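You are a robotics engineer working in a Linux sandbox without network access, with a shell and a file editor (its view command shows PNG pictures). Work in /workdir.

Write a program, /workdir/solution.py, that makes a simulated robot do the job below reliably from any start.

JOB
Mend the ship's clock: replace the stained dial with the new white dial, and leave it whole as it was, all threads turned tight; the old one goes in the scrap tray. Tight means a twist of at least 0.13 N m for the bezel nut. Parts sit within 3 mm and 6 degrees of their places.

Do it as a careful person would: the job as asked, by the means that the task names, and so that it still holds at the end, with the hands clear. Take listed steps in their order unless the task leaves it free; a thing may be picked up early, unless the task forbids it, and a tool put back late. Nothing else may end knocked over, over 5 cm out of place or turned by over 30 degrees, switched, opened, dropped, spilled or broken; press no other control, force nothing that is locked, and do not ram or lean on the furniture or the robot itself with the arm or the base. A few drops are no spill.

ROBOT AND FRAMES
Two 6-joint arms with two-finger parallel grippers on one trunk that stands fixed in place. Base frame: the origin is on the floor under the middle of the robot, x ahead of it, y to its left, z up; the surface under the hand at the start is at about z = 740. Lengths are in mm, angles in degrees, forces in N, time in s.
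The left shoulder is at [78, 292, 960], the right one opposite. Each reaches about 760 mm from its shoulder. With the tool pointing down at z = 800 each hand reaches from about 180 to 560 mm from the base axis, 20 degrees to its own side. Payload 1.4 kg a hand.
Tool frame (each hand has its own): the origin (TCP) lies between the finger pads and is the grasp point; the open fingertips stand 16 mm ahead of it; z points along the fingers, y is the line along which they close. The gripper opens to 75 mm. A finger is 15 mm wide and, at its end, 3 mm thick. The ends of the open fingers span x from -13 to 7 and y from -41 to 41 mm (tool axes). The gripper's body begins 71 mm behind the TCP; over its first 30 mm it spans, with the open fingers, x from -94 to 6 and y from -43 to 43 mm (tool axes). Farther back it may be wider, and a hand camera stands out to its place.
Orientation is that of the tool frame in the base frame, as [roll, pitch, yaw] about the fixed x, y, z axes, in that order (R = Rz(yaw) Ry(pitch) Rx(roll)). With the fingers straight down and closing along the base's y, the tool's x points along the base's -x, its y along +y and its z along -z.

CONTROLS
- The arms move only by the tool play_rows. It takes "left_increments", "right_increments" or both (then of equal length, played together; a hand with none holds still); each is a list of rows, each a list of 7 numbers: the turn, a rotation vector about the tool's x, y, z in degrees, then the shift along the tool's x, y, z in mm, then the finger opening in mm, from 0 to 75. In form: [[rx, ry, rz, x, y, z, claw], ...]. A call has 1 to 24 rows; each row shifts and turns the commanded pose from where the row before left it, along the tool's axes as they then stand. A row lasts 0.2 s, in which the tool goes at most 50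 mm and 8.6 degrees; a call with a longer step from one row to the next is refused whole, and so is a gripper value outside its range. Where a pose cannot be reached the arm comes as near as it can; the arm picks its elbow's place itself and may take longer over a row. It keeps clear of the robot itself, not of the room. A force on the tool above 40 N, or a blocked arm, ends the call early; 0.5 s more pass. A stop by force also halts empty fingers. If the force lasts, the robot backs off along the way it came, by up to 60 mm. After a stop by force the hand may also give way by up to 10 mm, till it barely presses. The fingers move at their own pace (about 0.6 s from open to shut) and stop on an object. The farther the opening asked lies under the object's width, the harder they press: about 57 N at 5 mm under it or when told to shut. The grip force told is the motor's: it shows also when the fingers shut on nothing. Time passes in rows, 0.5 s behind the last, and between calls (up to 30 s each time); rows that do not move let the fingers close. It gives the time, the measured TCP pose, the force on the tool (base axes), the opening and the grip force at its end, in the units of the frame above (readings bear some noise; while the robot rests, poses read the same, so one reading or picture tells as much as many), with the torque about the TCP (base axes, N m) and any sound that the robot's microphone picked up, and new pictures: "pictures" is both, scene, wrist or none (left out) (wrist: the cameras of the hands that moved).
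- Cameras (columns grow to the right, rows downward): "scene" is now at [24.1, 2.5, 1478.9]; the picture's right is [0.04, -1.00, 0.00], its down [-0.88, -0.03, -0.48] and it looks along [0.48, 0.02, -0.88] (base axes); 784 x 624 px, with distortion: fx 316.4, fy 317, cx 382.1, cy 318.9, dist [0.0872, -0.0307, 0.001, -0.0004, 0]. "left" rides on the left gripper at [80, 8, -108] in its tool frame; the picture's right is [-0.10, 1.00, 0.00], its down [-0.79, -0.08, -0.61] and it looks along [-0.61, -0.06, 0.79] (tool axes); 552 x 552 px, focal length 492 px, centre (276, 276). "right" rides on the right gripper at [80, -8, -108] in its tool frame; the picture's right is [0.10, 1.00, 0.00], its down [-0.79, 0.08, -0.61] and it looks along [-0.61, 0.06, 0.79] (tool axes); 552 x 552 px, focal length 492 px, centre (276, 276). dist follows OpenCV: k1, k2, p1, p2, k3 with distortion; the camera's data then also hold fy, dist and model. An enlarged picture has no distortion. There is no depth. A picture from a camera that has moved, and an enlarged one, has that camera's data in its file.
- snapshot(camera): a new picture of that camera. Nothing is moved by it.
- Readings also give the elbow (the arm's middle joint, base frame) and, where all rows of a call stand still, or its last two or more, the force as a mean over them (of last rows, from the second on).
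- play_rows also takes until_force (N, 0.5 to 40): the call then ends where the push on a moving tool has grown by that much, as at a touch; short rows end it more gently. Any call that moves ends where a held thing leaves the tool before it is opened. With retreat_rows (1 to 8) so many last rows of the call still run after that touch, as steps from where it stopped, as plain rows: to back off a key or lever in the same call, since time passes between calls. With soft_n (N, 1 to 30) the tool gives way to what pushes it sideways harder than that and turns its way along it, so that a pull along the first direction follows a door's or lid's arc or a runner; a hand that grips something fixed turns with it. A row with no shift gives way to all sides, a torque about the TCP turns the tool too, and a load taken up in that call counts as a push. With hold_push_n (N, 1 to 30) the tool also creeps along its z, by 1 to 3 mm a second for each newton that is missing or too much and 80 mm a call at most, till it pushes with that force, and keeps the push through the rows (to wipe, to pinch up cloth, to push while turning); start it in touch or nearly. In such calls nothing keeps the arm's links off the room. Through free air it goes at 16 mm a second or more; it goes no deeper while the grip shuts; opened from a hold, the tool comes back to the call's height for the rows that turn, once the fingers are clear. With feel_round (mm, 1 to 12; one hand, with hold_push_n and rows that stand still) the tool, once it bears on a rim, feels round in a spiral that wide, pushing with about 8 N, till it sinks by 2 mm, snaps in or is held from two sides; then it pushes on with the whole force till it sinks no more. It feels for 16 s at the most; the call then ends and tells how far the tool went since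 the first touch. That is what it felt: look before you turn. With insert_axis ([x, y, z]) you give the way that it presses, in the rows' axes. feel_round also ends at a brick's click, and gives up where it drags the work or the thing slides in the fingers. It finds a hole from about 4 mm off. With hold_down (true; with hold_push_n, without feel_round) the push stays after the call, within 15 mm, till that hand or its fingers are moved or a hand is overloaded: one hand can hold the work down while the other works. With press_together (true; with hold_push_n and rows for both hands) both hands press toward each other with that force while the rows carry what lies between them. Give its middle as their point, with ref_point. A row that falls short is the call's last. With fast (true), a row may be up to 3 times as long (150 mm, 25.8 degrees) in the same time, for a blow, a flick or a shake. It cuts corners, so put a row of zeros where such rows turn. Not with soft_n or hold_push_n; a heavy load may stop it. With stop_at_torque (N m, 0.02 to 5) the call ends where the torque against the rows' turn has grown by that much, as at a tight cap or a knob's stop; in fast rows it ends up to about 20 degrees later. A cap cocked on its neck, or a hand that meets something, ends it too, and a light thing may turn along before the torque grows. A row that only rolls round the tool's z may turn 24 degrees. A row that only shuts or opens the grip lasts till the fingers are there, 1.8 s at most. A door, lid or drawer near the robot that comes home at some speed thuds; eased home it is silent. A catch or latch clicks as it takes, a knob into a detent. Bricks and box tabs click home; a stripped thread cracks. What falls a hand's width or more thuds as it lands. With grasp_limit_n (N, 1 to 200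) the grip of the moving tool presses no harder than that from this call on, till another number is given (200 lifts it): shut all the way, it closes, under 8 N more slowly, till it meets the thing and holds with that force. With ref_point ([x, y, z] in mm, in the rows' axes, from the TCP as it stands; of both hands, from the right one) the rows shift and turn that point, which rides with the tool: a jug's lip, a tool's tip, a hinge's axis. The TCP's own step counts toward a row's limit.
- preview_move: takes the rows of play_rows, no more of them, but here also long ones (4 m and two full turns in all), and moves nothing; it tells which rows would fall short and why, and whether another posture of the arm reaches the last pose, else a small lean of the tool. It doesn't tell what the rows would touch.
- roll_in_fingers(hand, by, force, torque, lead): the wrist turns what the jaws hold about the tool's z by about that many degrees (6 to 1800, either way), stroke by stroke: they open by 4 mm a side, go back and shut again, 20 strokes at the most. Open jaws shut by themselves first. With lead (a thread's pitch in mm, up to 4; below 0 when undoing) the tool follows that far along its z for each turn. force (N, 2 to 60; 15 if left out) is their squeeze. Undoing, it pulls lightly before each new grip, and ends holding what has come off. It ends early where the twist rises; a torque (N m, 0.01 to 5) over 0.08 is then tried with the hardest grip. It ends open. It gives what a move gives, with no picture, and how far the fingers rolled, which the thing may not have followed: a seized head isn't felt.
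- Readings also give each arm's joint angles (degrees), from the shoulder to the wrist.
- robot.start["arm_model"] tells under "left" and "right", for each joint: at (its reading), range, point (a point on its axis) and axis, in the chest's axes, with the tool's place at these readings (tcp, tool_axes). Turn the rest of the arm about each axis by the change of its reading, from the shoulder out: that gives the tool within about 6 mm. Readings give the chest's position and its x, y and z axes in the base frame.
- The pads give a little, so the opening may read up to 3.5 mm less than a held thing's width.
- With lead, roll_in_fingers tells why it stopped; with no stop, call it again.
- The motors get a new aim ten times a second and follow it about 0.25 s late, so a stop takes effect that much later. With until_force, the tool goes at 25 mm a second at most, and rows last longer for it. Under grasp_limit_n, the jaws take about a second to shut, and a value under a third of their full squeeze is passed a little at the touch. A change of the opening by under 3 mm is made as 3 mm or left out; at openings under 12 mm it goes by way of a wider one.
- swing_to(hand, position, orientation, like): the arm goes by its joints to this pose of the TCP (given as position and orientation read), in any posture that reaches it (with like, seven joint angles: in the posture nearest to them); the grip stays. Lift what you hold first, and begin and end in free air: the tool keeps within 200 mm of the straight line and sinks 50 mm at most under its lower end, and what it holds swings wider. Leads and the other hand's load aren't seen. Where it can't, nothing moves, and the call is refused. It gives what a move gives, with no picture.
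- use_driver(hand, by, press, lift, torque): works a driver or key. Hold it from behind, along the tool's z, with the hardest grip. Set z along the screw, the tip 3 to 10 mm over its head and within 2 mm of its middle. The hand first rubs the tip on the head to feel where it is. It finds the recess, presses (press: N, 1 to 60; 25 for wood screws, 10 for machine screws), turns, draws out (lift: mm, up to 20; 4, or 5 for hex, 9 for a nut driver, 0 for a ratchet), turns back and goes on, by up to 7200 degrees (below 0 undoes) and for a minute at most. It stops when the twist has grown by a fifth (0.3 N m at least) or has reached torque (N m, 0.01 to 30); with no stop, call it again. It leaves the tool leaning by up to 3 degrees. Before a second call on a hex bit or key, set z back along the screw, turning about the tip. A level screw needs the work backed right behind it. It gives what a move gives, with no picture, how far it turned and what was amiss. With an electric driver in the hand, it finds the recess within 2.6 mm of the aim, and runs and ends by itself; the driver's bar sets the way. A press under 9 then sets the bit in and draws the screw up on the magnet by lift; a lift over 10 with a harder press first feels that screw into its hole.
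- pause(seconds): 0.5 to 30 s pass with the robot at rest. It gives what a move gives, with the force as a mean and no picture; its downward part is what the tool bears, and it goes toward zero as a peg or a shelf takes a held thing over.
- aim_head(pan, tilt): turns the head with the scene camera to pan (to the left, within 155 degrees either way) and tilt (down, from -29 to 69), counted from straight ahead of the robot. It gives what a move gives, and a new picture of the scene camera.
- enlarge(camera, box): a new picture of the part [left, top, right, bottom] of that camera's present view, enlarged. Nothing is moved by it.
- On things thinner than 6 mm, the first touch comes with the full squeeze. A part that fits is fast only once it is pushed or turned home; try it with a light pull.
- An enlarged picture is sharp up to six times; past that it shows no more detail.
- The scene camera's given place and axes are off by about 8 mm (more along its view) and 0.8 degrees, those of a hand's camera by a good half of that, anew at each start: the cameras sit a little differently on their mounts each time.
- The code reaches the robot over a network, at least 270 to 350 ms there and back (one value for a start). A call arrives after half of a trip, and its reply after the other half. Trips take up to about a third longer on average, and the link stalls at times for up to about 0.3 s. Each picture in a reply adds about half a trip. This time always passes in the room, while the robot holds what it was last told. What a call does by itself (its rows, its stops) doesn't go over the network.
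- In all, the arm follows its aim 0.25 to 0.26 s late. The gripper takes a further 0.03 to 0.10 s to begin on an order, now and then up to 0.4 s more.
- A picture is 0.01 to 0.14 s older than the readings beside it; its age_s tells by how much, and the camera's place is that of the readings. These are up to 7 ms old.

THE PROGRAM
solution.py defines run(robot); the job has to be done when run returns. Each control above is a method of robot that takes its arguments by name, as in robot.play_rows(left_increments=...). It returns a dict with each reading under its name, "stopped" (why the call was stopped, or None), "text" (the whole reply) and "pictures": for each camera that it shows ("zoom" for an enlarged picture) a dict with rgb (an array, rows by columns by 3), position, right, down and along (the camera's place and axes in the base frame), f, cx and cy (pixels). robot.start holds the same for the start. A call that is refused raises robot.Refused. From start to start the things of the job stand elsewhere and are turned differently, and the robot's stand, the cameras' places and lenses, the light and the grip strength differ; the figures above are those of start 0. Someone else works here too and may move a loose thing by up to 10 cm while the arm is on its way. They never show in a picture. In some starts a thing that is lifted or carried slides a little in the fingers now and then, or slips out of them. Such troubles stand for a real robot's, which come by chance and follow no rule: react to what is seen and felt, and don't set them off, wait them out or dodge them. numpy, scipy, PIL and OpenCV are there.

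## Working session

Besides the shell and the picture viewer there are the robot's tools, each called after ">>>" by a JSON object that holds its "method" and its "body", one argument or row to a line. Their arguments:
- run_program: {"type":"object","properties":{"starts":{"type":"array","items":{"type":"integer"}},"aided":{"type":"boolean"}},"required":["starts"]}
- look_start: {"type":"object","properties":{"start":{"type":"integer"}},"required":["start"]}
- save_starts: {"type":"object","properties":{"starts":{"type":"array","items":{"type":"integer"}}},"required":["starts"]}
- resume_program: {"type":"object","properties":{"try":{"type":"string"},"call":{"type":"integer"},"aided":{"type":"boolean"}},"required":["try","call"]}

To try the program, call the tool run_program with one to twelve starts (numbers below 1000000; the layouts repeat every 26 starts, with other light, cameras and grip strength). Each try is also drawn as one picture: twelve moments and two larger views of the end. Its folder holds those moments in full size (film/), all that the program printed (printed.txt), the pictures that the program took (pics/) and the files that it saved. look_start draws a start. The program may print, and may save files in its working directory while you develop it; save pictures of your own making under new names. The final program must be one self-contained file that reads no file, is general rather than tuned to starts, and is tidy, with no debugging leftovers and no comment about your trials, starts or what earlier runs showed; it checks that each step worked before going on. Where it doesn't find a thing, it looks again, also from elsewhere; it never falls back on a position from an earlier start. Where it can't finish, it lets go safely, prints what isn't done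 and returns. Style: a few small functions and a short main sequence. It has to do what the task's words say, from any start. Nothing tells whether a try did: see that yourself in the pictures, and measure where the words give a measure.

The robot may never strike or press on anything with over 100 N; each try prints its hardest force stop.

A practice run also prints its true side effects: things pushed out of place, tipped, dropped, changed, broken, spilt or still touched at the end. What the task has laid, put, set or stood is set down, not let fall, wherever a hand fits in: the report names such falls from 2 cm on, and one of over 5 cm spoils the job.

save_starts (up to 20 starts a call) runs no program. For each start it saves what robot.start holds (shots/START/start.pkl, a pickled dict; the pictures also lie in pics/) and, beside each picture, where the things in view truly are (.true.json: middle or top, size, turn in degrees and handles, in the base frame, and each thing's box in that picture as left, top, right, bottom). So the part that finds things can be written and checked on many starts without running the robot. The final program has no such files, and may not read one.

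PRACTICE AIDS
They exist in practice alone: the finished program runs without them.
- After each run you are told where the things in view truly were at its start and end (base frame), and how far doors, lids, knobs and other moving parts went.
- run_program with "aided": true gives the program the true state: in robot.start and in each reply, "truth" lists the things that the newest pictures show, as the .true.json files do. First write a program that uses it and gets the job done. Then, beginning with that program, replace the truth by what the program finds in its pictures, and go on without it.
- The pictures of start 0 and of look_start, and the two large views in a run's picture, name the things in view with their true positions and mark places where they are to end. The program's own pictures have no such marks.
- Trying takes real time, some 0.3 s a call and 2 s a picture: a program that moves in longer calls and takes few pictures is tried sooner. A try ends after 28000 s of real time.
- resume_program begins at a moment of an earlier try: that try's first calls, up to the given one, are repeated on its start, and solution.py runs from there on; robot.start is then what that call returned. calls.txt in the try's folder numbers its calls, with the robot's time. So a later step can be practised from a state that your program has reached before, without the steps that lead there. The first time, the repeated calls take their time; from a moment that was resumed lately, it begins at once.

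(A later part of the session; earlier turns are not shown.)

```bash
cd /workdir; wc -l src/*.py; cat src/f_job.py
```

```text
   82 src/a_geom.py
  121 src/b_shapes.py
  134 src/c_vision.py
  253 src/d_arm.py
   68 src/e_table.py
  567 src/f_job.py
  118 src/g_nut.py
  114 src/h_main.py
 1457 total
# ---------------------------------------------------------------- the parts

PITCH, THREAD = 0.8, 5.0  # of a stud; above its thread it ends in a plain tip
BACK, FORE = -31, 37  # the hand can lean this far before its body, or its camera, meets the table


class Part:
    """A loose thing. Its pose is None while it sits at home in the clock."""

    def __init__(self, name, shape, size, period, home=None, rise=0, width=0, grips=(), marks=((0, 0, 0),), slack=2.5, falls=()):
        self.name, self.shape, self.size, self.home = name, shape, size, home
        self.period = period  # it looks the same when turned by this angle
        self.small = size < 45  # then a picture does not tell its distance well
        self.rise = rise  # this far over its home it meets the studs or the arbor
        self.width = width
        self.places = grips  # for the fingertips: x, y, z, heading
        self.marks, self.slack = np.array(marks), slack  # it is led by the first mark, and down when all are within slack
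        self.rests = [shape.grounded(frame(turn=(0, dip, 0)) @ frame(turn=(roll, 0, 0))) for roll, dip in falls]
        self.astray = False  # it has fallen, and does not stand upright on the table
        self.out = 0.0  # a nut stands this far up its thread
        self.misses = 0
        self.pose = self.arm = self.held = None

    def tumbled(self):
        return self.small and self.astray and tilt_of(self.pose) > 35

    def hemmed_in(self):
        return self.small and self.astray and not self.tumbled()

    @property
    def opening(self):
        return self.width + (7 if self.hemmed_in() else 11)

    def grips(self, lean):
        if self.tumbled():
            tools = self.across(self.pose, lean)
        elif self.hemmed_in():
            tools = (tips_at(self.pose[:3, 3] + (*polar(ahead, heading), 1 + lean / 12), heading, lean)
                     for heading in range(0, 360, 15) for ahead in (0, 3, -2))
        else:
            return [tips_at((x, y, z + lean / 12), heading, lean) for x, y, z, heading in self.places]
        return [inv(self.pose) @ tool for tool in tools]

    def across(self, pose, lean):
        """Tool poses across a tumbled part. Leaning back, the hand faces the end that is to come up."""
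        ground, overturned = self.shape.lowest(pose), tilt_of(pose) > 160
        offsets = [a + b for a in range(0, 360, 180 if overturned else 90) for b in (0, 15, -15)] if lean >= 0 else [0]
        for offset in range(0, 360, 30) if overturned and not self.period else offsets:
            heading = bearing(pose[:2, 0 if overturned else 2]) + offset
            waist = apply(pose, (0, 0, 5.5 + 3.5 * abs(np.cos(np.radians(offset)))))
            ahead = max(1, waist[2] - ground - 3) * np.tan(np.radians(lean))
            yield tips_at((*(waist[:2] + polar(ahead, heading)), ground + abs(lean) / 12), heading, lean)

    def turns(self, steps, pose=np.eye(4)):
        """The turns to try in a search, so many steps either way at the most."""
        step, period = max(2, 150 / self.size), 360 if 35 < tilt_of(pose) < 160 else self.period
        steps = min(steps, round(period / 2 / step))
        return step * np.arange(-steps, steps + 1)

    def height(self, pose):
        """How far it stands over its home, at the most, in a pose counted from there."""
        return (apply(pose, self.marks) - self.marks)[:, 2].max()

    def gripped(self):
        play = 8 if self.small and self.astray else min(3, 0.6 * self.width)
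        return self.arm is not None and abs(self.arm.width - self.width) < play


def make_parts():
    by_rim = [(*polar(46.5, a), 3.5, a + side) for a in range(0, 360, 10) if abs(a - 90) > 15 for side in (-90, 90)]
    by_wall = [(*polar(56.7, a + side * off), 26, a + side * (off + 90)) for a in POST_ANGLES for side in (-1, 1) for off in (30, 45)]
    by_hub, by_knurl = [(0, 0, 0, a) for a in (-10, 10, 170, 190)], [(0, 0, 0, a) for a in range(0, 360, 20)]
    rim, blade = [(*polar(48, a), 0) for a in range(0, 360, 90)], [(0, 0, 0), (25, 0, 0)]
    hand_falls, nut_falls = [(0, 0), (0, -14), (0, 15), (180, 0), (90, 7), (-90, 7)], [(0, 0), (53, 0), (90, 0), (180, 0)]
    return ([Part(name, DIAL, 52, 0, up(44), 18, 3, by_rim, [(0, 0, 0), *rim], 2.3) for name in ('stained dial', 'white dial')]
            + [Part('hour hand', HOUR, 30, 360, flat(0, 0, 47, 145), 15, 12, by_hub, blade, 4.5, hand_falls),
               Part('minute hand', MINUTE, 41, 360, flat(0, 0, 56, 30), 6, 12, by_hub, blade, 3.5, hand_falls),
               Part('bezel', BEZEL, 80, 120, up(44), 16, 6.5, by_wall, [(0, 0, 26), *rim], 3)]
            + [Part('bezel nut', NUT, 10, 0, flat(*post, 76), 5, 19, by_knurl, falls=nut_falls) for post in POSTS])


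class Bench:
    """The clock, its parts and the tray, and the ways to handle them."""

    def __init__(self, robot):
        self.robot, self.arms = robot, [Arm(robot, side) for side in ('left', 'right')]
        self.parts, self.tray = make_parts(), Part('scrap tray', TRAY, 105, 90)
        self.old, self.new, self.hour, self.minute, self.bezel, *self.nuts = self.parts
        self.hands = [self.hour, self.minute]
        self.clock, self.table, self.berth, self.clutter = up(TABLE), None, None, None
        self.correction = np.eye(4)  # of the scene camera's place

    # ------------------------------------------------------------ knowing where things are

    def pose(self, part):
        return self.clock @ up(part.out) @ part.home if part.pose is None else part.pose

    def outline(self):
        """The clock as it now stands; loose parts close to it hide its edges."""
        shape = CASE
        for part in self.parts:
            if part.pose is None:
                shape += part.shape.placed(up(part.out) @ part.home)
            elif norm((part.pose - self.clock)[:3, 3]) < 140:
                shape = shape.behind(part.shape.placed(inv(self.clock) @ part.pose))
        return shape

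    def loose(self, but=None):
        return [part for part in (*self.parts, self.tray) if part.pose is not None and part is not but]

    def nearest(self, pose):
        return sorted(self.arms, key=lambda arm: norm(arm.base - pose[:2, 3]))

    def retire(self, but=None):
        """Take the arms out of the way."""
        for arm in self.arms:
            rest = tips_at((280, 370 * np.sign(arm.base[1]), 975), 0)
            if arm is not but and norm(arm.pose()[:3, 3] - rest[:3, 3]) > 40:
                arm.travel(rest)

    def survey(self):
        self.retire()
        self.table = Survey(self.robot, self.correction)
        return self.table

    def begin(self, pan, tilt):
        """Find the things, and fit both arms to one place of the clock."""
        self.retire()
        self.robot.aim_head(pan=pan, tilt=tilt)
        self.correction, self.new.pose = np.eye(4), np.eye(4)
        table = self.survey()
        clock = table.find(self.outline(), table.disc(table.brass, 80, 120), range(0, 360, 8), 45)
        blades = np.vstack([apply(hand.home, np.linspace((8, 0, 1), (28, 0, 1))) for hand in self.hands])
        self.clock = max((clock @ flat(0, 0, 0, a) for a in (0, 120, 240)), key=lambda T: table.blueness(apply(T, blades)))
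        looks = [(arm, self.meet(arm, (8, 2)), arm.pose()) for arm in self.nearest(clock)]
        self.clock = self.clock @ frame(*np.split(unframe(inv(self.clock) @ looks[0][1]) / 2, 2))
        for arm, place, tool in looks:
            arm.offset = arm.offset + arm.inverse(self.clock @ inv(place) @ tool)[0] - arm.inverse(tool)[0]
        self.correction = frame(self.clock[:3, 3] - clock[:3, 3])
        table = self.survey()
        self.tray.pose = table.find(TRAY, table.disc(table.red, 65, 110), range(0, 90, 10), 20)
        self.new.pose = table.find(DIAL, table.disc(table.white & ~table.leaflets, 40, 56), [0], 15)
        self.clutter = (margin_of(~table.things) < 10) & ~near(self.tray.pose, 120) & ~near(self.new.pose, 70)
        self.berth = next(self.plans(self.bezel, self.spots(self.bezel)), None)

    def meet(self, arm, loose):
        """Look at the clock from above, however far off the arm's readings are; if it is gone, find it anew."""
        place, wrist = self.clock, [(0,) * 6 + (i, j, k) for i in (-3, 0, 3) for j in (-3, 0, 3) for k in (-3, 3)]
        for turn in (0, 0, 30, -30):
            self.retire(arm)
            arm.claw, heading = 75, arm.outward(place[:, 3]) + turn
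            arm.travel(arm.aloft(tips_at((*(place[:2, 3] - polar(60, heading)), SAFE), heading, 5)))
            if arm.find_mount() > 0.8:
                quality, clock, offset = arm.sight(arm.look(), self.outline(), place, loose, 2, 45, wrist, 4)
                if quality > 0.6:
                    self.clock, arm.offset = clock, offset
                    return clock
            place, loose = self.survey().find(self.outline(), self.clock, range(-48, 49, 8), 130), (8, 3)
        raise Trouble('the clock is not in sight')

    def watch(self, arm):
        """Look at the clock; if the fit is poor, try whether it has slid or turned."""
        view, shape = arm.look(), self.outline()
        best = arm.sight(view, shape, self.clock)
        if best[0] < 0.8:
            variants = [(a, 0, 0, 0, sag, 0, -sag) for a in range(-24, 25, 4) for sag in (-1, 0, 1)]
            moved = arm.sight(view, shape, self.clock, (5, 5), 0.5, 20, variants, 3)
            best = moved if moved[0] > best[0] + 0.04 else best
        if best[0] < 0.52:
            raise Trouble('the clock is not in its place')
        _, self.clock, arm.offset = best

    def view_of(self, arm, part, guess, span, others=()):
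        """A picture of what lies near guess, in which other nuts, and these other parts, are covered."""
        view = arm.look(apply(guess, part.shape.middle), 2.2 * (part.size + span))
        for other in (*self.nuts, *others):
            rim = apply(inv(arm.pose() @ arm.mount) @ self.pose(other), other.shape.edges[:, :3])
            if other is not part and rim[:, 2].min() > 50:
                view.cover(rim, 8)
        if part in self.hands and part.arm is None:
            view.keep_blue()
        return view

    def found(self, arm, part, view, pose, widest):
        """Take note of a fitted pose; the new dial's turn is read from its face."""
        if part is self.new:
            pose = pose @ flat(0, 0, 0, dial_turn(view, inv(arm.pose() @ arm.mount) @ pose, widest))
        part.pose = pose

    def spy(self, arm, part, span):
        """Look at a loose thing that lies as it did."""
        guess = part.pose if part.astray else flat(*part.pose[:2, 3], TABLE, yaw_of(part.pose))
        view, turns = self.view_of(arm, part, guess, span), part.turns(99 if span > 10 else 6, guess)
        loose = (span, 1 if part.small else 3, 3, 60) if part.astray else (span, 6, 1, 60)
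        quality, pose = arm.find(view, part, guess, loose, span, turns, (-5, 0, 5, 10) if len(turns) < 20 else (-3, 4))
        if quality < 0.55:
            raise Trouble(f'the {part.name} is not in its place')
        self.found(arm, part, view, pose, 180 if span > 10 else 10)

    def off_middle(self, pose):
        """From the middle of the clock, or of the bezel if that is nearer, to a pose."""
        return min(((pose - T)[:2, 3] for T in (self.clock, self.pose(self.bezel))), key=norm)

    def in_sight(self, arm, part, pose):
        """Whether the camera could see some of a part at this pose."""
        rays = np.linspace(apply(pose, part.marks + (0, 0, 7)), (arm.pose() @ arm.mount)[:3, 3], 200)
        return (~self.obstacles(part).holds(rays, 0).any(0)).mean() >= 0.5

    def landings(self, arm, part, view, place):
        """Fits of a part that has tumbled near a place, or has fallen onto the clock or the bezel's glass."""
        if part.small:
            tops = [self.pose(self.bezel) @ up(23.5)] + [self.clock @ up(45.5)] * (self.bezel.pose is not None)
            floors = [0] + [top[2, 3] - TABLE for top in tops if norm((top - place)[:2, 3]) < 110]
            for floor, rest in list(product(floors, part.rests))[1:]:
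                quality, pose = arm.find(view, part, up(floor) @ place @ rest, (45, 6, 5, 60), 45, part.turns(99, rest))
                sight, sunk = (arm.pose() @ arm.mount - pose)[:3, 3], floor and max(0, TABLE + floor - part.shape.lowest(pose))
                pose = frame(sight * sunk / sight[2]) @ pose
                if self.in_sight(arm, part, pose) and (not floor or norm(self.off_middle(pose)) < 58):
                    yield quality, pose
        elif part is not self.tray and norm(self.off_middle(place)) < 130:
            for shift in [(0, 0)] + [polar(35, a) for a in range(0, 360, 60)]:
                guess = frame((*shift, 50)) @ place
                pose = arm.find(view, part, guess, (45, 30, 30, 1), 25, (0,), range(-21, 36, 7), range(-36, 37, 6))[1]
                yield arm.find(view, part, pose, (5, 5, 3, 60), 5, part.turns(99))

    def spot(self, arm, part, place):
        """Look for a thing that may lie anyhow near a place; tells whether it is there."""
        place = flat(*place[:2, 3], TABLE, yaw_of(part.pose))
        twins = [other for pair in (self.hands, (self.old, self.new)) for other in pair if part in pair]
        view = self.view_of(arm, part, up(20) @ place, 55, twins)
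        usual = arm.find(view, part, place, (45, 6, 1, 60), 45, part.turns(99), (0,) if part.small else (-5, 0, 5, 10))
        usual = usual[0] * self.in_sight(arm, part, usual[1]), usual[1]
        others = [(quality - 0.07, pose) for quality, pose in self.landings(arm, part, view, place)] if usual[0] < 0.78 else []
        quality, pose = max([usual] + others, key=lambda result: result[0])
        if quality > 0.55:
            self.found(arm, part, view, pose, 180)
            part.astray = pose is not usual[1] and (tilt_of(pose) > 5 or pose[2, 3] > TABLE + 12)
        return quality > 0.55

    def gauge(self, arm, part):
        """Look at a part that lies in the clock; returns its pose counted from its home, or None if it is not there."""
        home = self.clock @ part.home
        view = self.view_of(arm, part, home, 8)
        quality, pose = arm.find(view, part, home, (1, 4, 1.5, 20), 4, part.turns(6), (0, 3, 6, 9))
        if quality < 0.55 or norm(pose[:2, 3] - home[:2, 3]) > 4:
            return None
        self.found(arm, part, view, pose, 20)
        off, part.pose, part.astray = inv(home) @ part.pose, None, False
        part.out = float(np.clip(off[2, 3], 0, THREAD)) if part in self.nuts else 0.0
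        return off

    def inspect(self, part):
        """Look at how a part sits in the fingers; if the fit is poor, try whether it has slid or tilted."""
        arm = part.arm
        guess = arm.pose() @ part.held
        view = self.view_of(arm, part, guess, 8)
        loose, heights = ((2, 0.1, 1.5, 12), (0,)) if part.small else ((2, 1.5, 4, 6), (0, -3, 3))
< truncated lines 267-278 >
...for other in self.parts if other.arm), None)
        arm = load.arm if load else self.nearest(place)[0]
        out = arm.outward(place[:, 3])
        tool = arm.aloft(tips_at((*(place[:2, 3] - polar(40, out)), SAFE), out, 10) @ frame((0, 1.3 * load.held[1, 3] if load else 0, 0)))
        if arm.room(tool) < 1 or self.table.hit_by(apply(tool, hand_points(75))):
            return False
        self.retire(arm)
        arm.claw = 0 if load else 75
        arm.travel(tool)
        return self.spot(arm, part, place)

    def strays(self, part):
        """The places near a lost part where the scene camera sees something unknown."""
        known = sum((near(other.pose, other.size + 12) for other in self.loose(part)), self.clutter | near(self.clock, 85))
        places = [flat(*PLAN[blob].mean(0)) for blob in blobs(self.survey().things & ~known & near(part.pose, 300))]
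        yield from sorted(places, key=lambda place: norm(place[:2, 3] - part.pose[:2, 3]))[:4]

    def in_clock(self, part):
        """Look for a part at its home; tells whether it is there."""
        arm = self.nearest(self.clock)[0]
        self.meet(arm, (3, 3))
        arm.travel(arm.aloft(tips_at(apply(self.clock @ part.home, (0, 0, 0)), arm.outward(self.clock[:, 3]), 5)))
        self.watch(arm)
        return self.gauge(arm, part) is not None

    def seek(self, part):
        """Find a thing: at its home, where it last was, on the clock, where the scene camera sees something, or round about."""
        last = part.pose = self.pose(part)
        off = norm((last - self.clock)[:2, 3])
        if off < 85 and self.in_clock(part):
            return
        close = [last] + [self.clock] * bool(off < 130)
        round_about = [frame((*polar(radius, a), 0)) @ last for radius in (80, 150) for a in range(0, 360, 4800 // radius)]
        if not any(self.visit(part, place) for places in (close, self.strays(part), round_about) for place in places):
            raise Trouble(f'the {part.name} is lost')

    # ------------------------------------------------------------ planning

    def obstacles(self, part):
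        others = [other.shape.placed(self.pose(other)) for other in (*self.parts, self.tray) if other is not part]
        return sum(others, CASE.placed(self.clock))

    def allows(self, arm, part, tool, spare):
        """Whether the arm can bring its hand to this pose from above, with something to spare."""
        points = apply(tool, hand_points(part.opening))
        return (not self.obstacles(part).holds(points, 1.5 + spare / 4).any() and not self.table.hit_by(points)
                and min(arm.room(tool), arm.room(up(part.rise + 20) @ tool)) > max(1, spare))

    def plans(self, part, goals):
        """Arms, grips and goals (from goals(arm, grip)) that serve to take a part from where it is to there; the best first."""
        start = self.pose(part)
        for spare in (12, 3, -3):
            for lean in (BACK, 0, 16) if part.tumbled() else (0, 8, 16, 24, 32):
                options = [(arm, grip) for arm in self.arms for grip in part.grips(lean)]
                for arm, grip in sorted(options, key=lambda option: strain(option[0], start @ option[1])):
                    if self.allows(arm, part, start @ grip, spare):
                        suitable = (goal for goal in goals(arm, grip) if self.allows(arm, part, goal @ grip, spare))
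                        yield from ((arm, grip, goal) for goal in islice(suitable, 1))

    def destination(self, part, goals):
        """One of the goals that suits the grip in which a part is held."""
        arm, grip = part.arm, inv(part.held)
        for spare in (12, 1):
            for goal in goals(arm, grip):
                if self.allows(arm, part, goal @ grip, spare):
                    return goal
        raise Trouble(f'there is no place for the {part.name}')

    def spots(self, part, turn_up=False):
        """Goals on the free mat near the clock, for a tumbled part as it lies or turned up. The bezel's berth is kept free."""
        taken = [(self.clock, 82)] + [(other.pose, min(other.size, 80)) for other in self.loose(part)]
        if self.berth and self.bezel.pose is None and part is not self.bezel:
            taken.append((self.berth[2], 90))
        start = self.pose(part)
        things = self.table.things & ~near(start, part.size + 20 if part.pose is not None else 0)
        room = margin_of((PLAN[..., 0] > 170) & ~sum((near(*circle) for circle in taken), things))[::4, ::4] - part.size
        fits = (room > min(6, 68 - part.size)) & (margin_of(self.table.area)[::4, ::4] > 25)
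        places, lack = PLAN[::4, ::4][fits], np.maximum(0, 30 - room[fits])
        costs = 12 * lack + sum(share * norm(places[:, :2] - T[:2, 3], axis=1) for share, T in ((0.6, self.clock), (0.4, start)))

        def goals(arm, grip):
            lie, reach, tried = np.eye(4), norm(places[:, :2] - arm.base, axis=1), []
            if part.tumbled():
                tool = part.pose @ grip
                if turn_up and tilt_of(tool) > 158:
                    return
                swing = turn_up * min(tilt_of(part.pose), 180 - tilt_of(tool) + FORE)
                lie = part.shape.grounded(tool @ frame(turn=(0, -swing, 0)) @ inv(grip))
            for place in places[np.argsort(costs + 5 * np.maximum(0, abs(reach - 360) - 80))]:
                if len(tried) < (20 if part.small else 8) and all(norm(place - other) > 35 for other in tried):
                    tried.append(place)
                    yield from (goal for goal in turned(flat(*place) @ lie, arm, grip) if self.suits(arm, part, goal))
        return goals

    def suits(self, arm, part, goal):
        """Whether a part is clear of all else at a goal and, if tumbled, can be taken from there to be turned up."""
        edges = apply(goal, part.shape.edges[:, :3])
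        return (edges[:, 0].min() > 175 and not self.obstacles(part).holds(edges, 8).any()
                and (tilt_of(goal) < 35 or any(self.allows(arm, part, tool, 8) for tool in part.across(goal, BACK))))

    # ------------------------------------------------------------ handling

    def close_in(self, arm, part, grip):
        """Bring the open fingers round a part, looking on the way."""
        self.retire(arm)
        arm.claw = part.opening
        arm.travel(up(part.rise + 20) @ self.pose(part) @ grip)
        for span in (25, 5):
            if part.pose is None or (part.small and norm((part.pose - self.clock)[:2, 3]) < 60):
                self.watch(arm)
            if part.pose is not None:
                self.spy(arm, part, span)
            (arm.ease if span > 5 else arm.line_up)(up(14) @ self.pose(part) @ grip)
        for height in (6, 0):
            arm.ease(up(height) @ self.pose(part) @ grip)

    def take(self, arm, part, grip):
        """Close the fingers on a part. Beside a small one they first feel for the ground, which tells its height."""
        on_top = part is self.minute and part.pose is None
        self.close_in(arm, part, up(4 * on_top) @ grip)
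        place = self.pose(part).copy()
        if part.small and not on_top:
            error = arm.touch_down() - (part.shape.lowest(place) if part.tumbled() else place[2, 3])
            if error > (11 if part.astray else 6):
                raise Trouble(f'the fingers do not get down beside the {part.name}')
            place[2, 3] += max(error, -4 if part.hemmed_in() else -99) + 1.5 * (part.pose is None)
        arm.grip(0)
        part.arm, part.held = arm, inv(arm.pose()) @ place
        part.held[1, 3] = inv(grip)[1, 3]
        if not part.gripped():
            raise Trouble(f'the fingers have missed the {part.name}')

    def pry(self, hand):
        """Lever a hand loose, as with a claw hammer: the fingertips stand on the dial, and the fingers' flanks hold the hub."""
        behind = 17 if hand is self.minute else 9
        grips = [inv(hand.home) @ tips_at((*polar(-behind, a), 45.5), a) for a in (65, 80, 95, 110)]
        arm, grip = max(product(self.arms, grips), key=lambda option: option[0].room(self.pose(hand) @ option[1]))
        self.close_in(arm, hand, grip)
        arm.touch_down()
        arm.grip(0)
        arm.heard, start = '', arm.pose()
        for angle in np.arange(0, 12, 1.0):
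            arm.toward(up(-25) @ start @ frame((7, 0, TIP), (0, -angle, 0)) @ frame((-7, 0, -TIP)), 8)
            arm.wait()
            arm.go()
            if 'pop' in arm.heard or norm(unframe(inv(start) @ arm.pose())[3:]) > 5:
                break
        arm.toward(up(-2) @ start, 8)
        arm.wait(2)
        arm.grip(hand.opening)
        arm.move(up(25) @ start, 8)

    def lift(self, part):
        """Draw a part up, harder by degrees, but not with the clock hanging on it. A tight hour hand is rocked."""
        arm, start, height = part.arm, part.arm.pose(), 22
        for count in range(9):
            arm.toward(up(height) @ start, 5)
            arm.weave(SPIRAL if count else STILL[:1])
            arm.go()
            gained = arm.pose()[2, 3] - start[2, 3]
            if gained > part.rise + 4:
                part.pose = arm.pose() @ part.held
                return
            if gained > 4 and height - gained > 26:
                break
            if part is self.hour and gained < 4 and count > 1:
                arm.along(up(12) @ start @ frame((7, 0, TIP), (0, -angle, 0)) @ frame((-7, 0, -TIP)) for angle in (0, 3, 6, 10, 10, 5, 0))
            height = gained + 22 if gained > 4 else height + 4
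        arm.move(start, 5)
        raise Trouble(f'the {part.name} does not come up')

    def release(self, part):
        """Take the pressure off, open and rise."""
        arm = part.arm
        part.pose = arm.pose() @ part.held
        arm.toward(up(-2) @ arm.pose(), 6)
        arm.wait(2)
        arm.grip(part.opening)
        part.arm = None
        arm.move(up(20) @ arm.pose(), 8)

    def set_down(self, part, goal):
        part.arm.toward(up(12) @ goal @ inv(part.held), 8)
        part.arm.move(up(-10) @ goal @ inv(part.held), 3)
        self.release(part)

    def lay(self, part, goal):
        """Carry a part to goal and set it down there."""
        arm = part.arm
        arm.travel(up(30) @ goal @ inv(part.held))
        self.inspect(part)
        self.set_down(part, goal)
        if part.astray:
            self.seek(part)
        else:
            self.spy(arm, part, 8)

    def height(self, part):
        """How far a held part stands over its home."""
        return part.height(inv(self.clock @ up(part.out) @ part.home) @ part.arm.pose() @ part.held)

    def guide(self, part, pose, swings):
        """Ease a held part to a pose, and look where it and the clock then are."""
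        part.arm.ease(pose @ inv(part.held), apply(part.held, part.marks[0]), swings)
        self.inspect(part)
        self.watch(part.arm)

    def hover(self, part, goal):
        """Bring a held part just over the studs or the arbor, and line it up with goal (clock frame)."""
        part.arm.travel(self.clock @ up(part.rise + 20) @ goal @ inv(part.held))
        self.inspect(part)
        self.watch(part.arm)
        for gap in (11, 5, 2.5):
            self.guide(part, self.clock @ up(part.rise + gap) @ goal, SPIRAL)

    def lower(self, part, goal, swings):
        """Let a hovering part down with a light push, so that it finds its way; tells whether it has gone home."""
        push = 0  # by so many mm the aim lies deeper than the part has come
        while push < 12 and self.height(part) > part.slack:
            before = self.height(part)
            depth = min(9, before + 3, 14 - push)
            self.guide(part, self.clock @ up(before - depth) @ goal if push < 4 else up(-depth) @ part.pose, swings)
            push = max(0, push + depth - before + self.height(part))
        return self.height(part) <= part.slack

    def press(self, arm):
        """Push harder and harder, till something snaps; then ease off."""
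        for _ in range(15):
            if 'snap' in arm.heard or not arm.slide(-10):
                break
        arm.move(up(-6) @ arm.pose(), 6)

    def seat(self, part, goal):
        """Set a held part into the clock, at goal in its frame."""
        arm = part.arm
        for swings in 2 * ROSETTES:
            arm.heard = ''
            self.hover(part, goal)
            if self.lower(part, goal, swings):
                break
            self.lift(part)
        else:
            raise Trouble(f'the {part.name} does not go home')
        if part in self.hands:
            self.press(arm)
        self.release(part)
        self.watch(arm)
        off = self.gauge(arm, part)
        if off is None or (part not in self.nuts and (part.height(off) > part.slack + 0.5 or abs(yaw_of(off)) > 4)):
            raise Trouble(f'the {part.name} does not sit right')
        if part in self.hands and 'snap' not in arm.heard.split('pop')[-1]:
            raise Trouble(f'the {part.name} has not snapped on')

    def carry(self, part, goals):
        """Take a part up, with a grip that suits one of the goals; after each miss with the next best."""
        plans = list(islice(self.plans(part, goals), part.misses + 1))
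        if not plans:
            raise Trouble(f'no grip serves for the {part.name}')
        arm, grip, _ = plans[-1]
        part.misses += 1
        self.take(arm, part, grip)
        self.lift(part)
        self.inspect(part)
        part.misses = 0

    def let_go(self):
        """Set down what is held, and take the hands up out of the work."""
        for part in self.parts:
            if part.gripped() and part.pose is not None:
                try:
                    if self.height(part) < part.rise + 10:
                        self.lift(part)
                    goal = self.destination(part, self.spots(part))
                    part.arm.travel(up(30) @ goal @ inv(part.held))
                    self.set_down(part, goal)
                except Trouble:
                    pass
            if part.arm:
                part.pose, part.arm = part.arm.pose() @ part.held, None
        for arm in self.arms:
            if arm.pose()[2, 3] < SAFE:
                arm.toward(arm.pose(), 12)
                arm.wait(2)
                arm.wait(3, max(arm.claw, min(75, arm.width + 11)))
                arm.toward(up(25) @ arm.pose(), 8)
                arm.play(grasp_limit_n=200)


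def strain(arm, tool):
    """How awkward a pose is for an arm."""
    return abs(wrap(heading_of(tool) - arm.outward(tool[:, 3]))) + max(0, norm(tool[:2, 3] - arm.base) - 400)


def turned(place, arm, grip):
    """A pose turned about the upright so that a grip faces outward from the arm, and then more and more across."""
    outward = arm.outward(place[:, 3]) - heading_of(place @ grip)
    return [flat(*place[:3, 3], outward + roll) @ attitude(place) for roll in (0, 30, -30, 60, -60, 88, -88)]
```

```bash
cd /workdir; sed -n 262,282p src/f_job.py; cat src/d_arm.py
```

```text
        if not part.gripped() or (quality < 0.45 and not part.tumbled()):
            raise Trouble(f'the {part.name} is not in the fingers')
        self.found(arm, part, view, pose, 20)
        part.held = inv(arm.pose()) @ part.pose

    def visit(self, part, place):
        """Look for a thing near a place, from above; tells whether it is there."""
        load = next((other for other in self.parts if other.arm), None)
        arm = load.arm if load else self.nearest(place)[0]
        out = arm.outward(place[:, 3])
        tool = arm.aloft(tips_at((*(place[:2, 3] - polar(40, out)), SAFE), out, 10) @ frame((0, 1.3 * load.held[1, 3] if load else 0, 0)))
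        if arm.room(tool) < 1 or self.table.hit_by(apply(tool, hand_points(75))):
            return False
        self.retire(arm)
        arm.claw = 0 if load else 75
        arm.travel(tool)
        return self.spot(arm, part, place)

    def strays(self, part):
        """The places near a lost part where the scene camera sees something unknown."""
        known = sum((near(other.pose, other.size + 12) for other in self.loose(part)), self.clutter | near(self.clock, 85))
# ---------------------------------------------------------------- an arm

JOINTS = [0, 1, 3, 4, 5, 6]
PLAY = 0.15  # the first joint trails its motor by up to this angle
SAFE = TABLE + 140  # with the fingertips this high, they and their load clear everything
SHELF = (165, 868)  # the robot keeps its hands out of the space behind this x and under this z
BULK = np.array([(x, y, z) for y in (-46, 46) for x, z in [(7, 16), (7, -90), *np.linspace((-7, 0), (-94, -71), 15), (-7, 16)]]
                + [(90, 0, -75), (115, 0, -100)])

# Swings of the wrist's three joints, row by row. The spiral leaves them free of their friction;
# a rosette sweeps a held part to and fro over its place.
STILL = np.zeros((5, 3))
SPIRAL = [(*polar(size, 50 * k), 0.7 * size * np.sin(1.4 * k)) for k, size in enumerate([*np.linspace(1.1, 0.35, 14), 0, 0])]
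ROSETTES = [[(*polar(size * np.sin(k * np.pi / 3), 17 * k), 0.8 * np.sin(1.4 * k)) for k in range(24)] + SPIRAL for size in (1.2, 1.7)]


class Arm:
    """One arm, moved in true poses: its readings are corrected by joint offsets that come from pictures."""

    def __init__(self, robot, side):
        self.robot, self.side = robot, side
        model, chest = robot.start['arm_model'][side], frame(robot.start['chest position'])
        chest[:3, :3] = np.array(robot.start['chest axes']).T
        self.zero, self.limits = np.array(model['at'])[JOINTS], np.array(model['range'])[JOINTS]
        self.pivots = apply(chest, model['point'])[JOINTS]
        self.axes = np.array([chest[:3, :3] @ model['axis'][j] / norm(model['axis'][j]) for j in JOINTS])
        self.tool = chest @ frame(model['tcp'], Rotation.from_matrix(np.array(model['tool_axes']).T).as_rotvec(degrees=True))
        self.base = self.pivots[0, :2]
        self.offset, self.way, self.lag, self.q, self.claw = np.zeros(6), np.zeros(6), 0.0, self.zero, 75.0
        self.heard = ''
        self.note(robot.start)
        self.aim, self.rows = self.read, []
        self.lens = View(robot.start['pictures'][side])
        self.mount = inv(self.read) @ self.lens.camera

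    def forward(self, q):
        return self.chain(q)[0]

    def chain(self, q, point=(0, 0, 0)):
        """The tool's pose, and how a degree of each joint shifts a point in its frame (mm) and turns it (quarter degrees)."""
        T, axes, pivots = np.eye(4), [], []
        for axis, pivot, angle in zip(self.axes, self.pivots, q - self.zero):
            axes.append(T[:3, :3] @ axis)
            pivots.append(apply(T, pivot))
            step = frame(turn=axis * angle)
            step[:3, 3] = pivot - step[:3, :3] @ pivot
            T = T @ step
        T = T @ self.tool
        return T, np.vstack([np.radians(np.cross(axes, apply(T, point) - pivots)).T, 4 * np.array(axes).T])

    def outward(self, point):
        return bearing(point[:2] - self.base)

    def inverse(self, T, q=None):
        """The joint angles for a pose, and how far they miss it."""
        if q is None:
            q = np.array([self.outward(T[:, 3]) * self.axes[0, 2], 35, 85, 55, 90, 0])
            q[5] = wrap(heading_of(T) - heading_of(self.forward(q))) * np.sign(self.axes[5, 2])
        for _ in range(20):
            now, J = self.chain(q)
            miss = np.r_[T[:3, 3] - now[:3, 3], 4 * unframe(T @ inv(now))[3:]]
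            if norm(miss) < 0.01:
                break
            step = np.linalg.solve(J.T @ J + 0.01 * np.eye(6), J.T @ miss)
            q = q + step * min(1, 15 / abs(step).max())
        return q, norm(miss)

    def room(self, T):
        """What is left at this pose, in degrees to a joint's end or mm to the robot's shelf; below 0 it is out of reach."""
        if norm(T[:2, 3] - self.base) > 640:
            return -99
        q, miss = self.inverse(T)
        q = q - self.offset
        shelf = (apply(self.forward(q), BULK)[:, [0, 2]] - SHELF).max(1).min()
        return -miss if miss > 0.5 else min((q - self.limits[:, 0]).min(), (self.limits[:, 1] - q).min(), q[2] - 28, shelf)

    def note(self, reply):
        self.reply, self.width = reply, reply[self.side + '_width']
        self.heard += ''.join(line for line in reply['text'].splitlines() if line.startswith('heard'))
        turn = Rotation.from_euler('xyz', reply[self.side + '_orientation'], degrees=True)
        self.read = frame(reply[self.side + '_position'], turn.as_rotvec(degrees=True))
        q = self.inverse(self.read, np.array(reply[self.side + '_joint angles'])[JOINTS])[0]
        self.lag, self.q = np.clip(self.lag + self.q[0] - q[0], -PLAY, PLAY), q

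    def pose(self, change=0):
        return self.forward(self.q + self.offset + [self.lag, 0, 0, 0, 0, 0] + change)

    def aimed(self):
        return self.inverse(self.aim)[0]

    def queue(self, q1, shares, straight=True):
        """Add rows from the present aim to these joint angles, one for each share of the way."""
        q0, a, b = self.aimed(), self.aim[:3, 3], self.forward(q1)[:3, 3]
        for share in shares:
            T = self.forward(q0 + (q1 - q0) * share)
            if straight:
                T[:3, 3] = a + (b - a) * share
            step = unframe(inv(self.aim) @ T).tolist()
            self.rows.append([*step[3:], *step[:3], float(self.claw)])
            self.aim = T
        self.way = np.where(abs(q1 - q0) > 0.04, np.sign(q1 - q0), self.way)

    def toward(self, T, speed=40.0, turn=8.0, straight=True):
        """Add rows to a true pose, of at most speed mm and turn degrees each."""
        q0, q1 = self.aimed(), self.inverse(T)[0] - self.offset
        poses = [self.forward(q0 + (q1 - q0) * k / 4) for k in range(5)]
        steps = np.array([unframe(inv(a) @ b) for a, b in zip(poses, poses[1:])])
        count = int(4 * max(norm(steps[:, :3], axis=1).max() / speed, norm(steps[:, 3:], axis=1).max() / turn)) + 1
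        self.queue(q1, np.arange(1, count + 1) / count, straight)

    def along(self, poses):
        """Add a row for each true pose."""
        for T in poses:
            self.queue(self.inverse(T)[0] - self.offset, [1])

    def weave(self, swings, step=np.zeros(6)):
        """Add rows in which the joints go on by step while the wrist swings."""
        q = self.aimed()
        for share, swing in zip(np.sin(np.linspace(0, np.pi / 2, len(swings) + 1))[1:], swings):
            self.queue(q + share * step + (0, 0, 0, *swing), [1])
        self.way = np.where(abs(step) > 0.04, np.sign(step), self.way)

    def wait(self, count=1, claw=None):
        self.claw = self.claw if claw is None else claw
        self.rows += [[0, 0, 0, 0, 0, 0, float(self.claw)]] * count

    def play(self, **options):
        """Play the rows that have been added; tells whether they all ran."""
        rows, self.rows = self.rows, []
        for first in range(0, len(rows), 24):
            try:
                self.note(self.robot.play_rows(**{self.side + '_increments': rows[first:first + 24]}, **options))
            except self.robot.Refused as refusal:
                for row in reversed(rows[first:]):
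                    self.aim = self.aim @ inv(frame(row[3:6], row[:3]))
                raise Trouble(refusal) from None
            if self.reply['stopped'] or 'out of reach' in self.reply['text']:
                self.aim = self.read
                return False
        return True

    def go(self, **options):
        if not self.play(**options):
            raise Trouble(self.reply['stopped'] or 'a pose was out of reach')

    def move(self, T, speed=25.0):
        self.toward(T, speed)
        self.wait()
        self.go()

    def slide(self, height):
        """Move the aim straight up or down, slowly; tells whether it has got there."""
        self.queue(self.inverse(up(height) @ self.aim)[0], [0.3, 0.7, 1, 1])
        return self.play()

    def touch_down(self):
        """Sink till the fingertips stand on something; returns its height."""
        for _ in range(3):
            before = self.pose()[2, 3]
            self.slide(-6)
            if before - self.pose()[2, 3] < 3:
                break
        return apply(self.pose(), FINGER_HULLS[0])[:, 2].min()

    def aloft(self, T):
        """T raised to the safe height, and drawn in as far as the arm's reach asks."""
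        T = up(max(0, SAFE - apply(T, (0, 0, TIP))[2])) @ T
        inward = flat(*polar(-8, self.outward(T[:, 3])), 0)
        return next((far for far in (np.linalg.matrix_power(inward, k) @ T for k in range(16)) if self.room(far) > 2), T)

    def travel(self, T):
        """Up, across and down to T."""
        self.toward(self.aloft(self.forward(self.aimed() + self.offset)), 30)
        self.toward(self.aloft(T), straight=False)
        self.move(T, 30)

    def ease(self, T, point=(0, 0, TIP), swings=STILL):
        """A short, slow step that brings a point of the tool to its place at T.

        Friction would swallow the order of a big joint that turns back, so these only go on as they last went.
        A swinging wrist has no such friction, and takes over the first joint's small steps.
        """
        now, J = self.pose(), self.chain(self.q + self.offset, point)[1]
        miss = np.r_[apply(T, point) - apply(now, point), 4 * unframe(T @ inv(now))[3:]]
        weight = np.array([5, 5, 1, 0.4, 0.4, 0.6])
        way = self.way * [1, 1, 1, swings is STILL, 0, 0] * (norm(miss[:2]) < 5)
        J[:, 0] *= swings is STILL or norm(miss[:2]) > 3
        bounds = np.where(way > 0, 0, -np.inf), np.where(way < 0, 0, np.inf)
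        step = lsq_linear(J * weight[:, None], miss * weight, bounds, 'bvls').x
        self.weave(swings, step / max(1, abs(step).max() / 8))
        self.go()

    def line_up(self, T):
        """Ease to T till the fingertips are close to it sideways."""
        for _ in range(3):
            if norm(apply(T - self.pose(), (0, 0, TIP))[:2]) > 3.5:
                self.ease(T)

    def grip(self, claw, **options):
        self.wait(2, claw)
        self.go(**options)
        return self.width

    def look(self, point=None, size=0):
        """A new picture; with a point, an enlarged one of size mm around it."""
        if point is None:
            view = View(self.robot.snapshot(camera=self.side)['pictures'][self.side])
        else:
            point, full = apply(inv(self.pose() @ self.mount), point), len(self.lens.rgb)
            side = int(np.clip(max(size, 70) * self.lens.f / point[2], full / 5, full))
            left, top = np.clip(self.lens.pixels(point) - side / 2, 0, full - side).astype(int).tolist()
            view = View(self.robot.enlarge(camera=self.side, box=[left, top, left + side, top + side])['pictures']['zoom'])
        margin = int(2 + 2 * view.f / self.lens.f)
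        for sign in (-1, 1):
            for hull in FINGER_HULLS:
                view.cover(apply(inv(self.mount), (hull + [0, self.width / 2, 0]) * [1, sign, 1]), margin)
        view.cover(apply(inv(self.mount), PALM), margin)
        return view

    def find_mount(self):
        """Measure how the camera sits on the hand from the outline of the fingers."""
        view = View(self.robot.snapshot(camera=self.side)['pictures'][self.side])
        given = inv(view.camera) @ self.read
        quality, x = locate(view, fingers(self.width), lambda x: frame(x[:3], x[3:]) @ given, [6, 6, 8, 0.4, 0.4, 0.4], 12,
                            [(0, 0, z) for z in range(-16, 17, 4)], 2)
        self.mount = inv(frame(x[:3], x[3:]) @ given)
        return quality

    def sight(self, view, shape, place, loose=(0.3, 0.2), drift=0.3, span=6, variants=((),), tries=1):
        """Fit a thing that lies level near place (give or take loose: mm, degrees), and the joint offsets with it.

        Returns the fit's quality, the thing's pose and the offsets.
        """
        def moved(x):
            return place @ flat(x[1], x[2], 0, x[0])
        quality, x = locate(view, shape, lambda x: inv(self.pose(x[3:]) @ self.mount) @ moved(x),
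                            [loose[1], loose[0], loose[0]] + [drift] * 6, span, variants, tries)
        return quality, moved(x), self.offset + x[3:]

    def find(self, view, part, guess, loose, span, turns, heights=(0,), tilts=(0,)):
        """Fit a part near guess, give or take loose: mm sideways, mm in height, degrees of tilt and degrees of turn.

        Returns the fit's quality and the part's pose.
        """
        def moved(x):
            turn, lie = flat(0, 0, 0, x[0]), attitude(guess)
            return frame(guess[:3, 3] + x[1:4], (*x[4:], 0)) @ (turn @ lie if part.small else lie @ turn)
        eye = inv(self.pose() @ self.mount)
        quality, x = locate(view, part.shape, lambda x: eye @ moved(x), np.array(loose)[[3, 0, 0, 1, 2, 2]], span,
                            list(product(turns, [0], [0], heights, tilts, tilts)), 4)
        return quality, moved(x)
```

```bash
cd /workdir; cat src/g_nut.py src/h_main.py src/e_table.py
```

```text
# ---------------------------------------------------------------- the nuts

HOLD = 6.0  # the fingertips are aimed this far over the foot of a nut that they turn


class Thread:
    """A nut on its stud, and the strokes of the hand that turns it. Way 1 undoes it, way -1 does it up."""

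    def __init__(self, bench, nut):
        self.bench, self.nut = bench, nut
        place, best = bench.clock @ nut.home, 30
        for lean in (0, 6, 10, 15, 20, 26):
            for arm in sorted(bench.arms, key=lambda arm: abs(norm(arm.base - place[:2, 3]) - 330)):
                run = []
                for heading in arm.outward(place[:, 3]) + np.arange(-112, 113, 4) if 228 - 3 * lean > best else ():
                    tool = tips_at(apply(place, (0, 0, HOLD)), heading, lean)
                    run = run + [heading] if bench.allows(arm, nut, tool, 2) else []
                    if 4 * len(run) - 3 * lean > best:
                        best, self.arm, self.lean, self.ends = 4 * len(run) - 3 * lean, arm, lean, (run[0], run[-1])
        if best == 30:
            raise Trouble('a nut is out of reach')
        self.span = self.ends[1] - self.ends[0]

    def tool(self, heading, height=0):
        point = apply(self.bench.clock @ self.nut.home, (0, 0, self.nut.out + HOLD + height))
        return tips_at(point, heading, self.lean)

    def arc(self, way, step=23, height=0):
        headings = np.linspace(*self.ends[::way], int(self.span / step) + 2)[1:]
        self.arm.along(self.tool(heading, height) for heading in headings)

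    def turn(self, way, step=23, height=0):
        self.arm.wait(1, 0)
        self.nut.out = float(np.clip(self.nut.out + way * PITCH * self.span / 360, 0, THREAD))
        self.arc(way, step, height)
        self.arm.wait()

    def back(self, way):
        self.arm.wait(1, self.nut.opening)
        self.arc(-way)

    def approach(self, heading):
        bench, arm = self.bench, self.arm
        bench.retire(arm)
        arm.claw = self.nut.opening
        arm.travel(self.tool(heading, 28))
        for heights in ((14,), (6, 0)):
            bench.watch(arm)
            for height in heights:
                arm.ease(self.tool(heading, height))

    def comes_off(self, heading):
        """Pull lightly at the gripped nut."""
        arm = self.arm
        arm.go(fast=True)
        before = arm.pose()
        arm.along(self.tool(heading, height) for height in (5, 10, 13, 13))
        arm.go()
        if arm.pose()[2, 3] - before[2, 3] > 4:
            self.nut.arm, self.nut.held = arm, inv(before) @ self.bench.pose(self.nut)
            return True
        arm.along([self.tool(heading)])
        return False

    def undo(self):
        arm = self.arm
        self.approach(self.ends[0])
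        for count in range(int(360 * 12 / self.span)):
            self.turn(1)
            if self.nut.out == THREAD and self.comes_off(self.ends[1]):
                return
            self.back(1)
            arm.go(fast=True)
            if count % 4 == 0:
                self.bench.watch(arm)
        raise Trouble('a nut does not come off')

    def do_up(self):
        arm, nut = self.arm, self.nut
        self.approach(self.ends[1])
        for count in range(int(360 * 12 / self.span)):
            self.turn(-1, height=-4 if nut.out > THREAD - 1 else 0)
            self.back(-1)
            if not arm.play(fast=True, grasp_limit_n=30, stop_at_torque=0.14) and self.tighten():
                return self.verify()
            if count % 4 == 0:
                self.bench.watch(arm)
        raise Trouble('a nut does not come tight')

    def rewind(self):
        """Open, and turn back from wherever a stroke has stopped."""
        arm, (last, first) = self.arm, self.ends
        arm.wait(1, self.nut.opening)
        here = last + (heading_of(arm.pose()) - last + 20) % 360 - 20
        arm.along(self.tool(heading) for heading in np.linspace(here, first, 11))
        arm.go(fast=True, grasp_limit_n=200)

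    def tighten(self):
        """Take a fresh grip and turn slowly; tells whether the nut has come tight."""
        arm, (last, first) = self.arm, self.ends
        self.rewind()
        arm.grip(0)
        arm.along(self.tool(heading) for heading in np.arange(first, max(last, first - 110), -5))
        tight = not arm.play(stop_at_torque=0.25) and 'torque' in arm.reply['stopped']
        self.rewind()
        return tight

    def verify(self):
        """See that the tight nut is down on the bezel."""
        bench, arm, nut = self.bench, self.arm, self.nut
        arm.move(up(25) @ arm.pose(), 8)
        nut.out = 0.0
        bench.watch(arm)
        if bench.gauge(arm, nut) is None or nut.out > 2:
            raise Trouble('a nut is not down on the bezel')
        nut.out = 0.0


# ---------------------------------------------------------------- the steps of the job

def put_aside(bench, part):
    bench.carry(part, bench.spots(part))
    bench.lay(part, bench.destination(part, bench.spots(part)))


def set_right(bench, part):
    """Bring a part that has fallen to stand on the mat. A tumbled one is taken leaning back and set down leaning forward."""
    for _ in range(6):
        if not part.astray:
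            return
        goals = bench.spots(part, turn_up=True)
        if part.tumbled() and any(bench.plans(part, goals)):
            bench.carry(part, goals)
            bench.lay(part, bench.destination(part, goals))
        else:
            put_aside(bench, part)
    raise Trouble(f'the {part.name} does not stand upright')


def unscrew(bench, nut):
    if nut.pose is None:
        Thread(bench, nut).undo()
        bench.lift(nut)
        bench.inspect(nut)
        bench.lay(nut, bench.destination(nut, bench.spots(nut)))


def take_off(bench, part):
    if part.pose is None:
        put_aside(bench, part)


def scrap(bench, dial):
    def goals(arm, grip):
        return turned(up(4) @ bench.tray.pose, arm, grip)
    fetch(bench, dial, goals)
    bench.seek(bench.tray)
    bench.lay(dial, bench.destination(dial, goals))
    bench.seek(bench.tray)
    if abs((inv(bench.tray.pose) @ dial.pose)[:2, 3]).max() > 24:
        raise Trouble('the stained dial is not in the tray')


def fetch(bench, part, goals):
    """Take a part up for one of the goals; if no grip serves, by way of another place on the mat."""
    for _ in range(3):
        if any(bench.plans(part, goals)):
            break
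        put_aside(bench, part)
        set_right(bench, part)
    bench.carry(part, goals)


def install(bench, part):
    if part is bench.new and part.pose is not None:
        bench.seek(part)
    fetch(bench, part, lambda arm, grip: [bench.clock @ part.home])
    bench.seat(part, part.home)


def screw_on(bench, nut):
    def goals(arm, grip):
        return turned(bench.clock @ up(THREAD) @ nut.home, arm, grip)
    if nut.pose is not None:
        nut.out = THREAD
        fetch(bench, nut, goals)
        bench.seat(nut, inv(bench.clock) @ bench.destination(nut, goals))
    Thread(bench, nut).do_up()


def attempt(bench, step, part):
    """Do a step. After a mishap, set down what is held, find the part and try again."""
    for count in range(6):
        try:
            if count:
                bench.let_go()
                bench.seek(part)
                set_right(bench, part)
            return step(bench, part)
        except (Trouble, bench.robot.Refused) as trouble:
            print(f'{step.__name__}: {trouble}')
    raise Trouble(f'{step.__name__} has failed for the {part.name}')


def look_round(bench):
    for pan, tilt in ((0, 55), (8, 58), (-8, 52)):
        try:
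            return bench.begin(pan, tilt)
        except Trouble as trouble:
            print(f'look_round: {trouble}')
    raise Trouble('the things of the job were not found')


def job(bench):
    return ([(unscrew, nut) for nut in bench.nuts] + [(take_off, part) for part in (bench.bezel, bench.minute, bench.hour)]
            + [(scrap, bench.old)] + [(install, part) for part in (bench.new, bench.hour, bench.minute, bench.bezel)]
            + [(screw_on, nut) for nut in bench.nuts])


def run(robot):
    bench = Bench(robot)
    steps = job(bench)
    try:
        look_round(bench)
        while steps:
            attempt(bench, *steps[0])
            del steps[0]
        print('The clock is mended.')
    except Trouble as trouble:
        print(f'{trouble}. Not done:', ', '.join(f'{step.__name__} ({part.name})' for step, part in steps))
        bench.let_go()
    bench.retire()
# ---------------------------------------------------------------- the table, as the scene camera sees it

CELL = 2.0
PLAN = np.stack(np.meshgrid(np.arange(150, 850, CELL), np.arange(-450, 600, CELL), TABLE, indexing='ij'), -1)[:, :, 0]
WOOD, WHITE, RED = (0.8, 0.38), (0.34, -0.1), (1.65, 0.42)  # tints, counted from the mat's


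def near(pose, radius):
    return norm(PLAN[..., :2] - pose[:2, 3], axis=2) < radius


def margin_of(mask):
    return CELL * cv2.distanceTransform(np.pad(mask, 1).astype(np.uint8), cv2.DIST_L2, 5)[1:-1, 1:-1]


def blobs(mask):
    """The convex hull, as a mask, of each patch of a mask; the largest first."""
    outlines = cv2.findContours(mask.astype(np.uint8), cv2.RETR_EXTERNAL, cv2.CHAIN_APPROX_SIMPLE)[0]
    for hull in sorted(map(cv2.convexHull, outlines), key=cv2.contourArea, reverse=True)[:30]:
        yield cv2.fillConvexPoly(np.zeros(mask.shape, np.uint8), hull, 1) > 0


class Survey:
    """A plan of the table's colours."""

    def __init__(self, robot, correction):
        self.view = View(robot.enlarge(camera='scene', box=[162, 160, 622, 500])['pictures']['zoom'])
        self.eye = inv(correction @ self.view.camera)
        uv = self.view.pixels(apply(self.eye, PLAN)).astype(np.float32)
        colour = cv2.remap(self.view.colour, uv, None, cv2.INTER_LINEAR, borderMode=cv2.BORDER_REPLICATE)
        tint = colour - np.median(colour[colour[..., 1] < np.percentile(colour[..., 1], 10) + 0.15], 0)
        self.mat, wood, self.red, grey = (norm(tint[..., 1:] - shade, axis=2) < width
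                                          for shade, width in (((0, 0), 0.19), (WOOD, 0.17), (RED, 0.6), (WHITE, 0.15)))
        self.white = grey & (tint[..., 0] > 0)
        self.things = cv2.morphologyEx((~self.mat & ~wood).astype(np.uint8), cv2.MORPH_OPEN, np.ones((4, 4))) > 0
        self.area = next(blobs(self.mat))
        self.brass = self.area & (tint[..., 2] > 0.2) & ~self.red & ~wood
        leaflets = [blob for blob in blobs(self.white & ~self.area) if blob.sum() * CELL ** 2 > 15000]
        self.leaflets = sum(leaflets, np.zeros_like(self.mat))
        self.slope = TABLE + 3 * (margin_of(self.leaflets) - margin_of(~self.leaflets) + 10)

    def disc(self, mask, radius, clear):
        """The place on the table where a mask best fills a disc, and leaves a band empty from clear on."""
        off = CELL * np.hypot(*np.ogrid[-70:71, -70:71])
        inner, band = off < radius, (off > clear) & (off < clear + 15)
        score = cv2.filter2D(mask.astype(np.float32), -1, inner / inner.sum() - band / band.sum(), borderType=cv2.BORDER_CONSTANT)
        if score.max() < 0.25:
            raise Trouble('a thing is not in sight')
        return flat(*PLAN[score > 0.97 * score.max()].mean(0))

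    def find(self, shape, guess, turns, span):
        """Fit a thing within span of guess; first roughly, then finely."""
        def moved(x):
            return guess @ flat(x[1], x[2], 0, x[0])
        for turns, span in ((turns, span), (range(-10, 11, 2), 15)):
            guess = moved(locate(self.view, shape, lambda x: self.eye @ moved(x), [200, 50, 50], span, [(t,) for t in turns], 3)[1])
        return guess

    def blueness(self, points):
        col, row = self.view.pixels(apply(self.eye, points)).round().astype(int).T
        return -self.view.colour[row, col, 2].mean()

    def hit_by(self, points):
        """Whether any point lies in a leaflet or well under the table."""
        cells = np.clip((points[:, :2] - PLAN[0, 0, :2]) / CELL, 0, np.array(self.mat.shape) - 1).astype(int)
        return (np.maximum(self.slope[tuple(cells.T)], TABLE - 15) > points[:, 2]).any()
```

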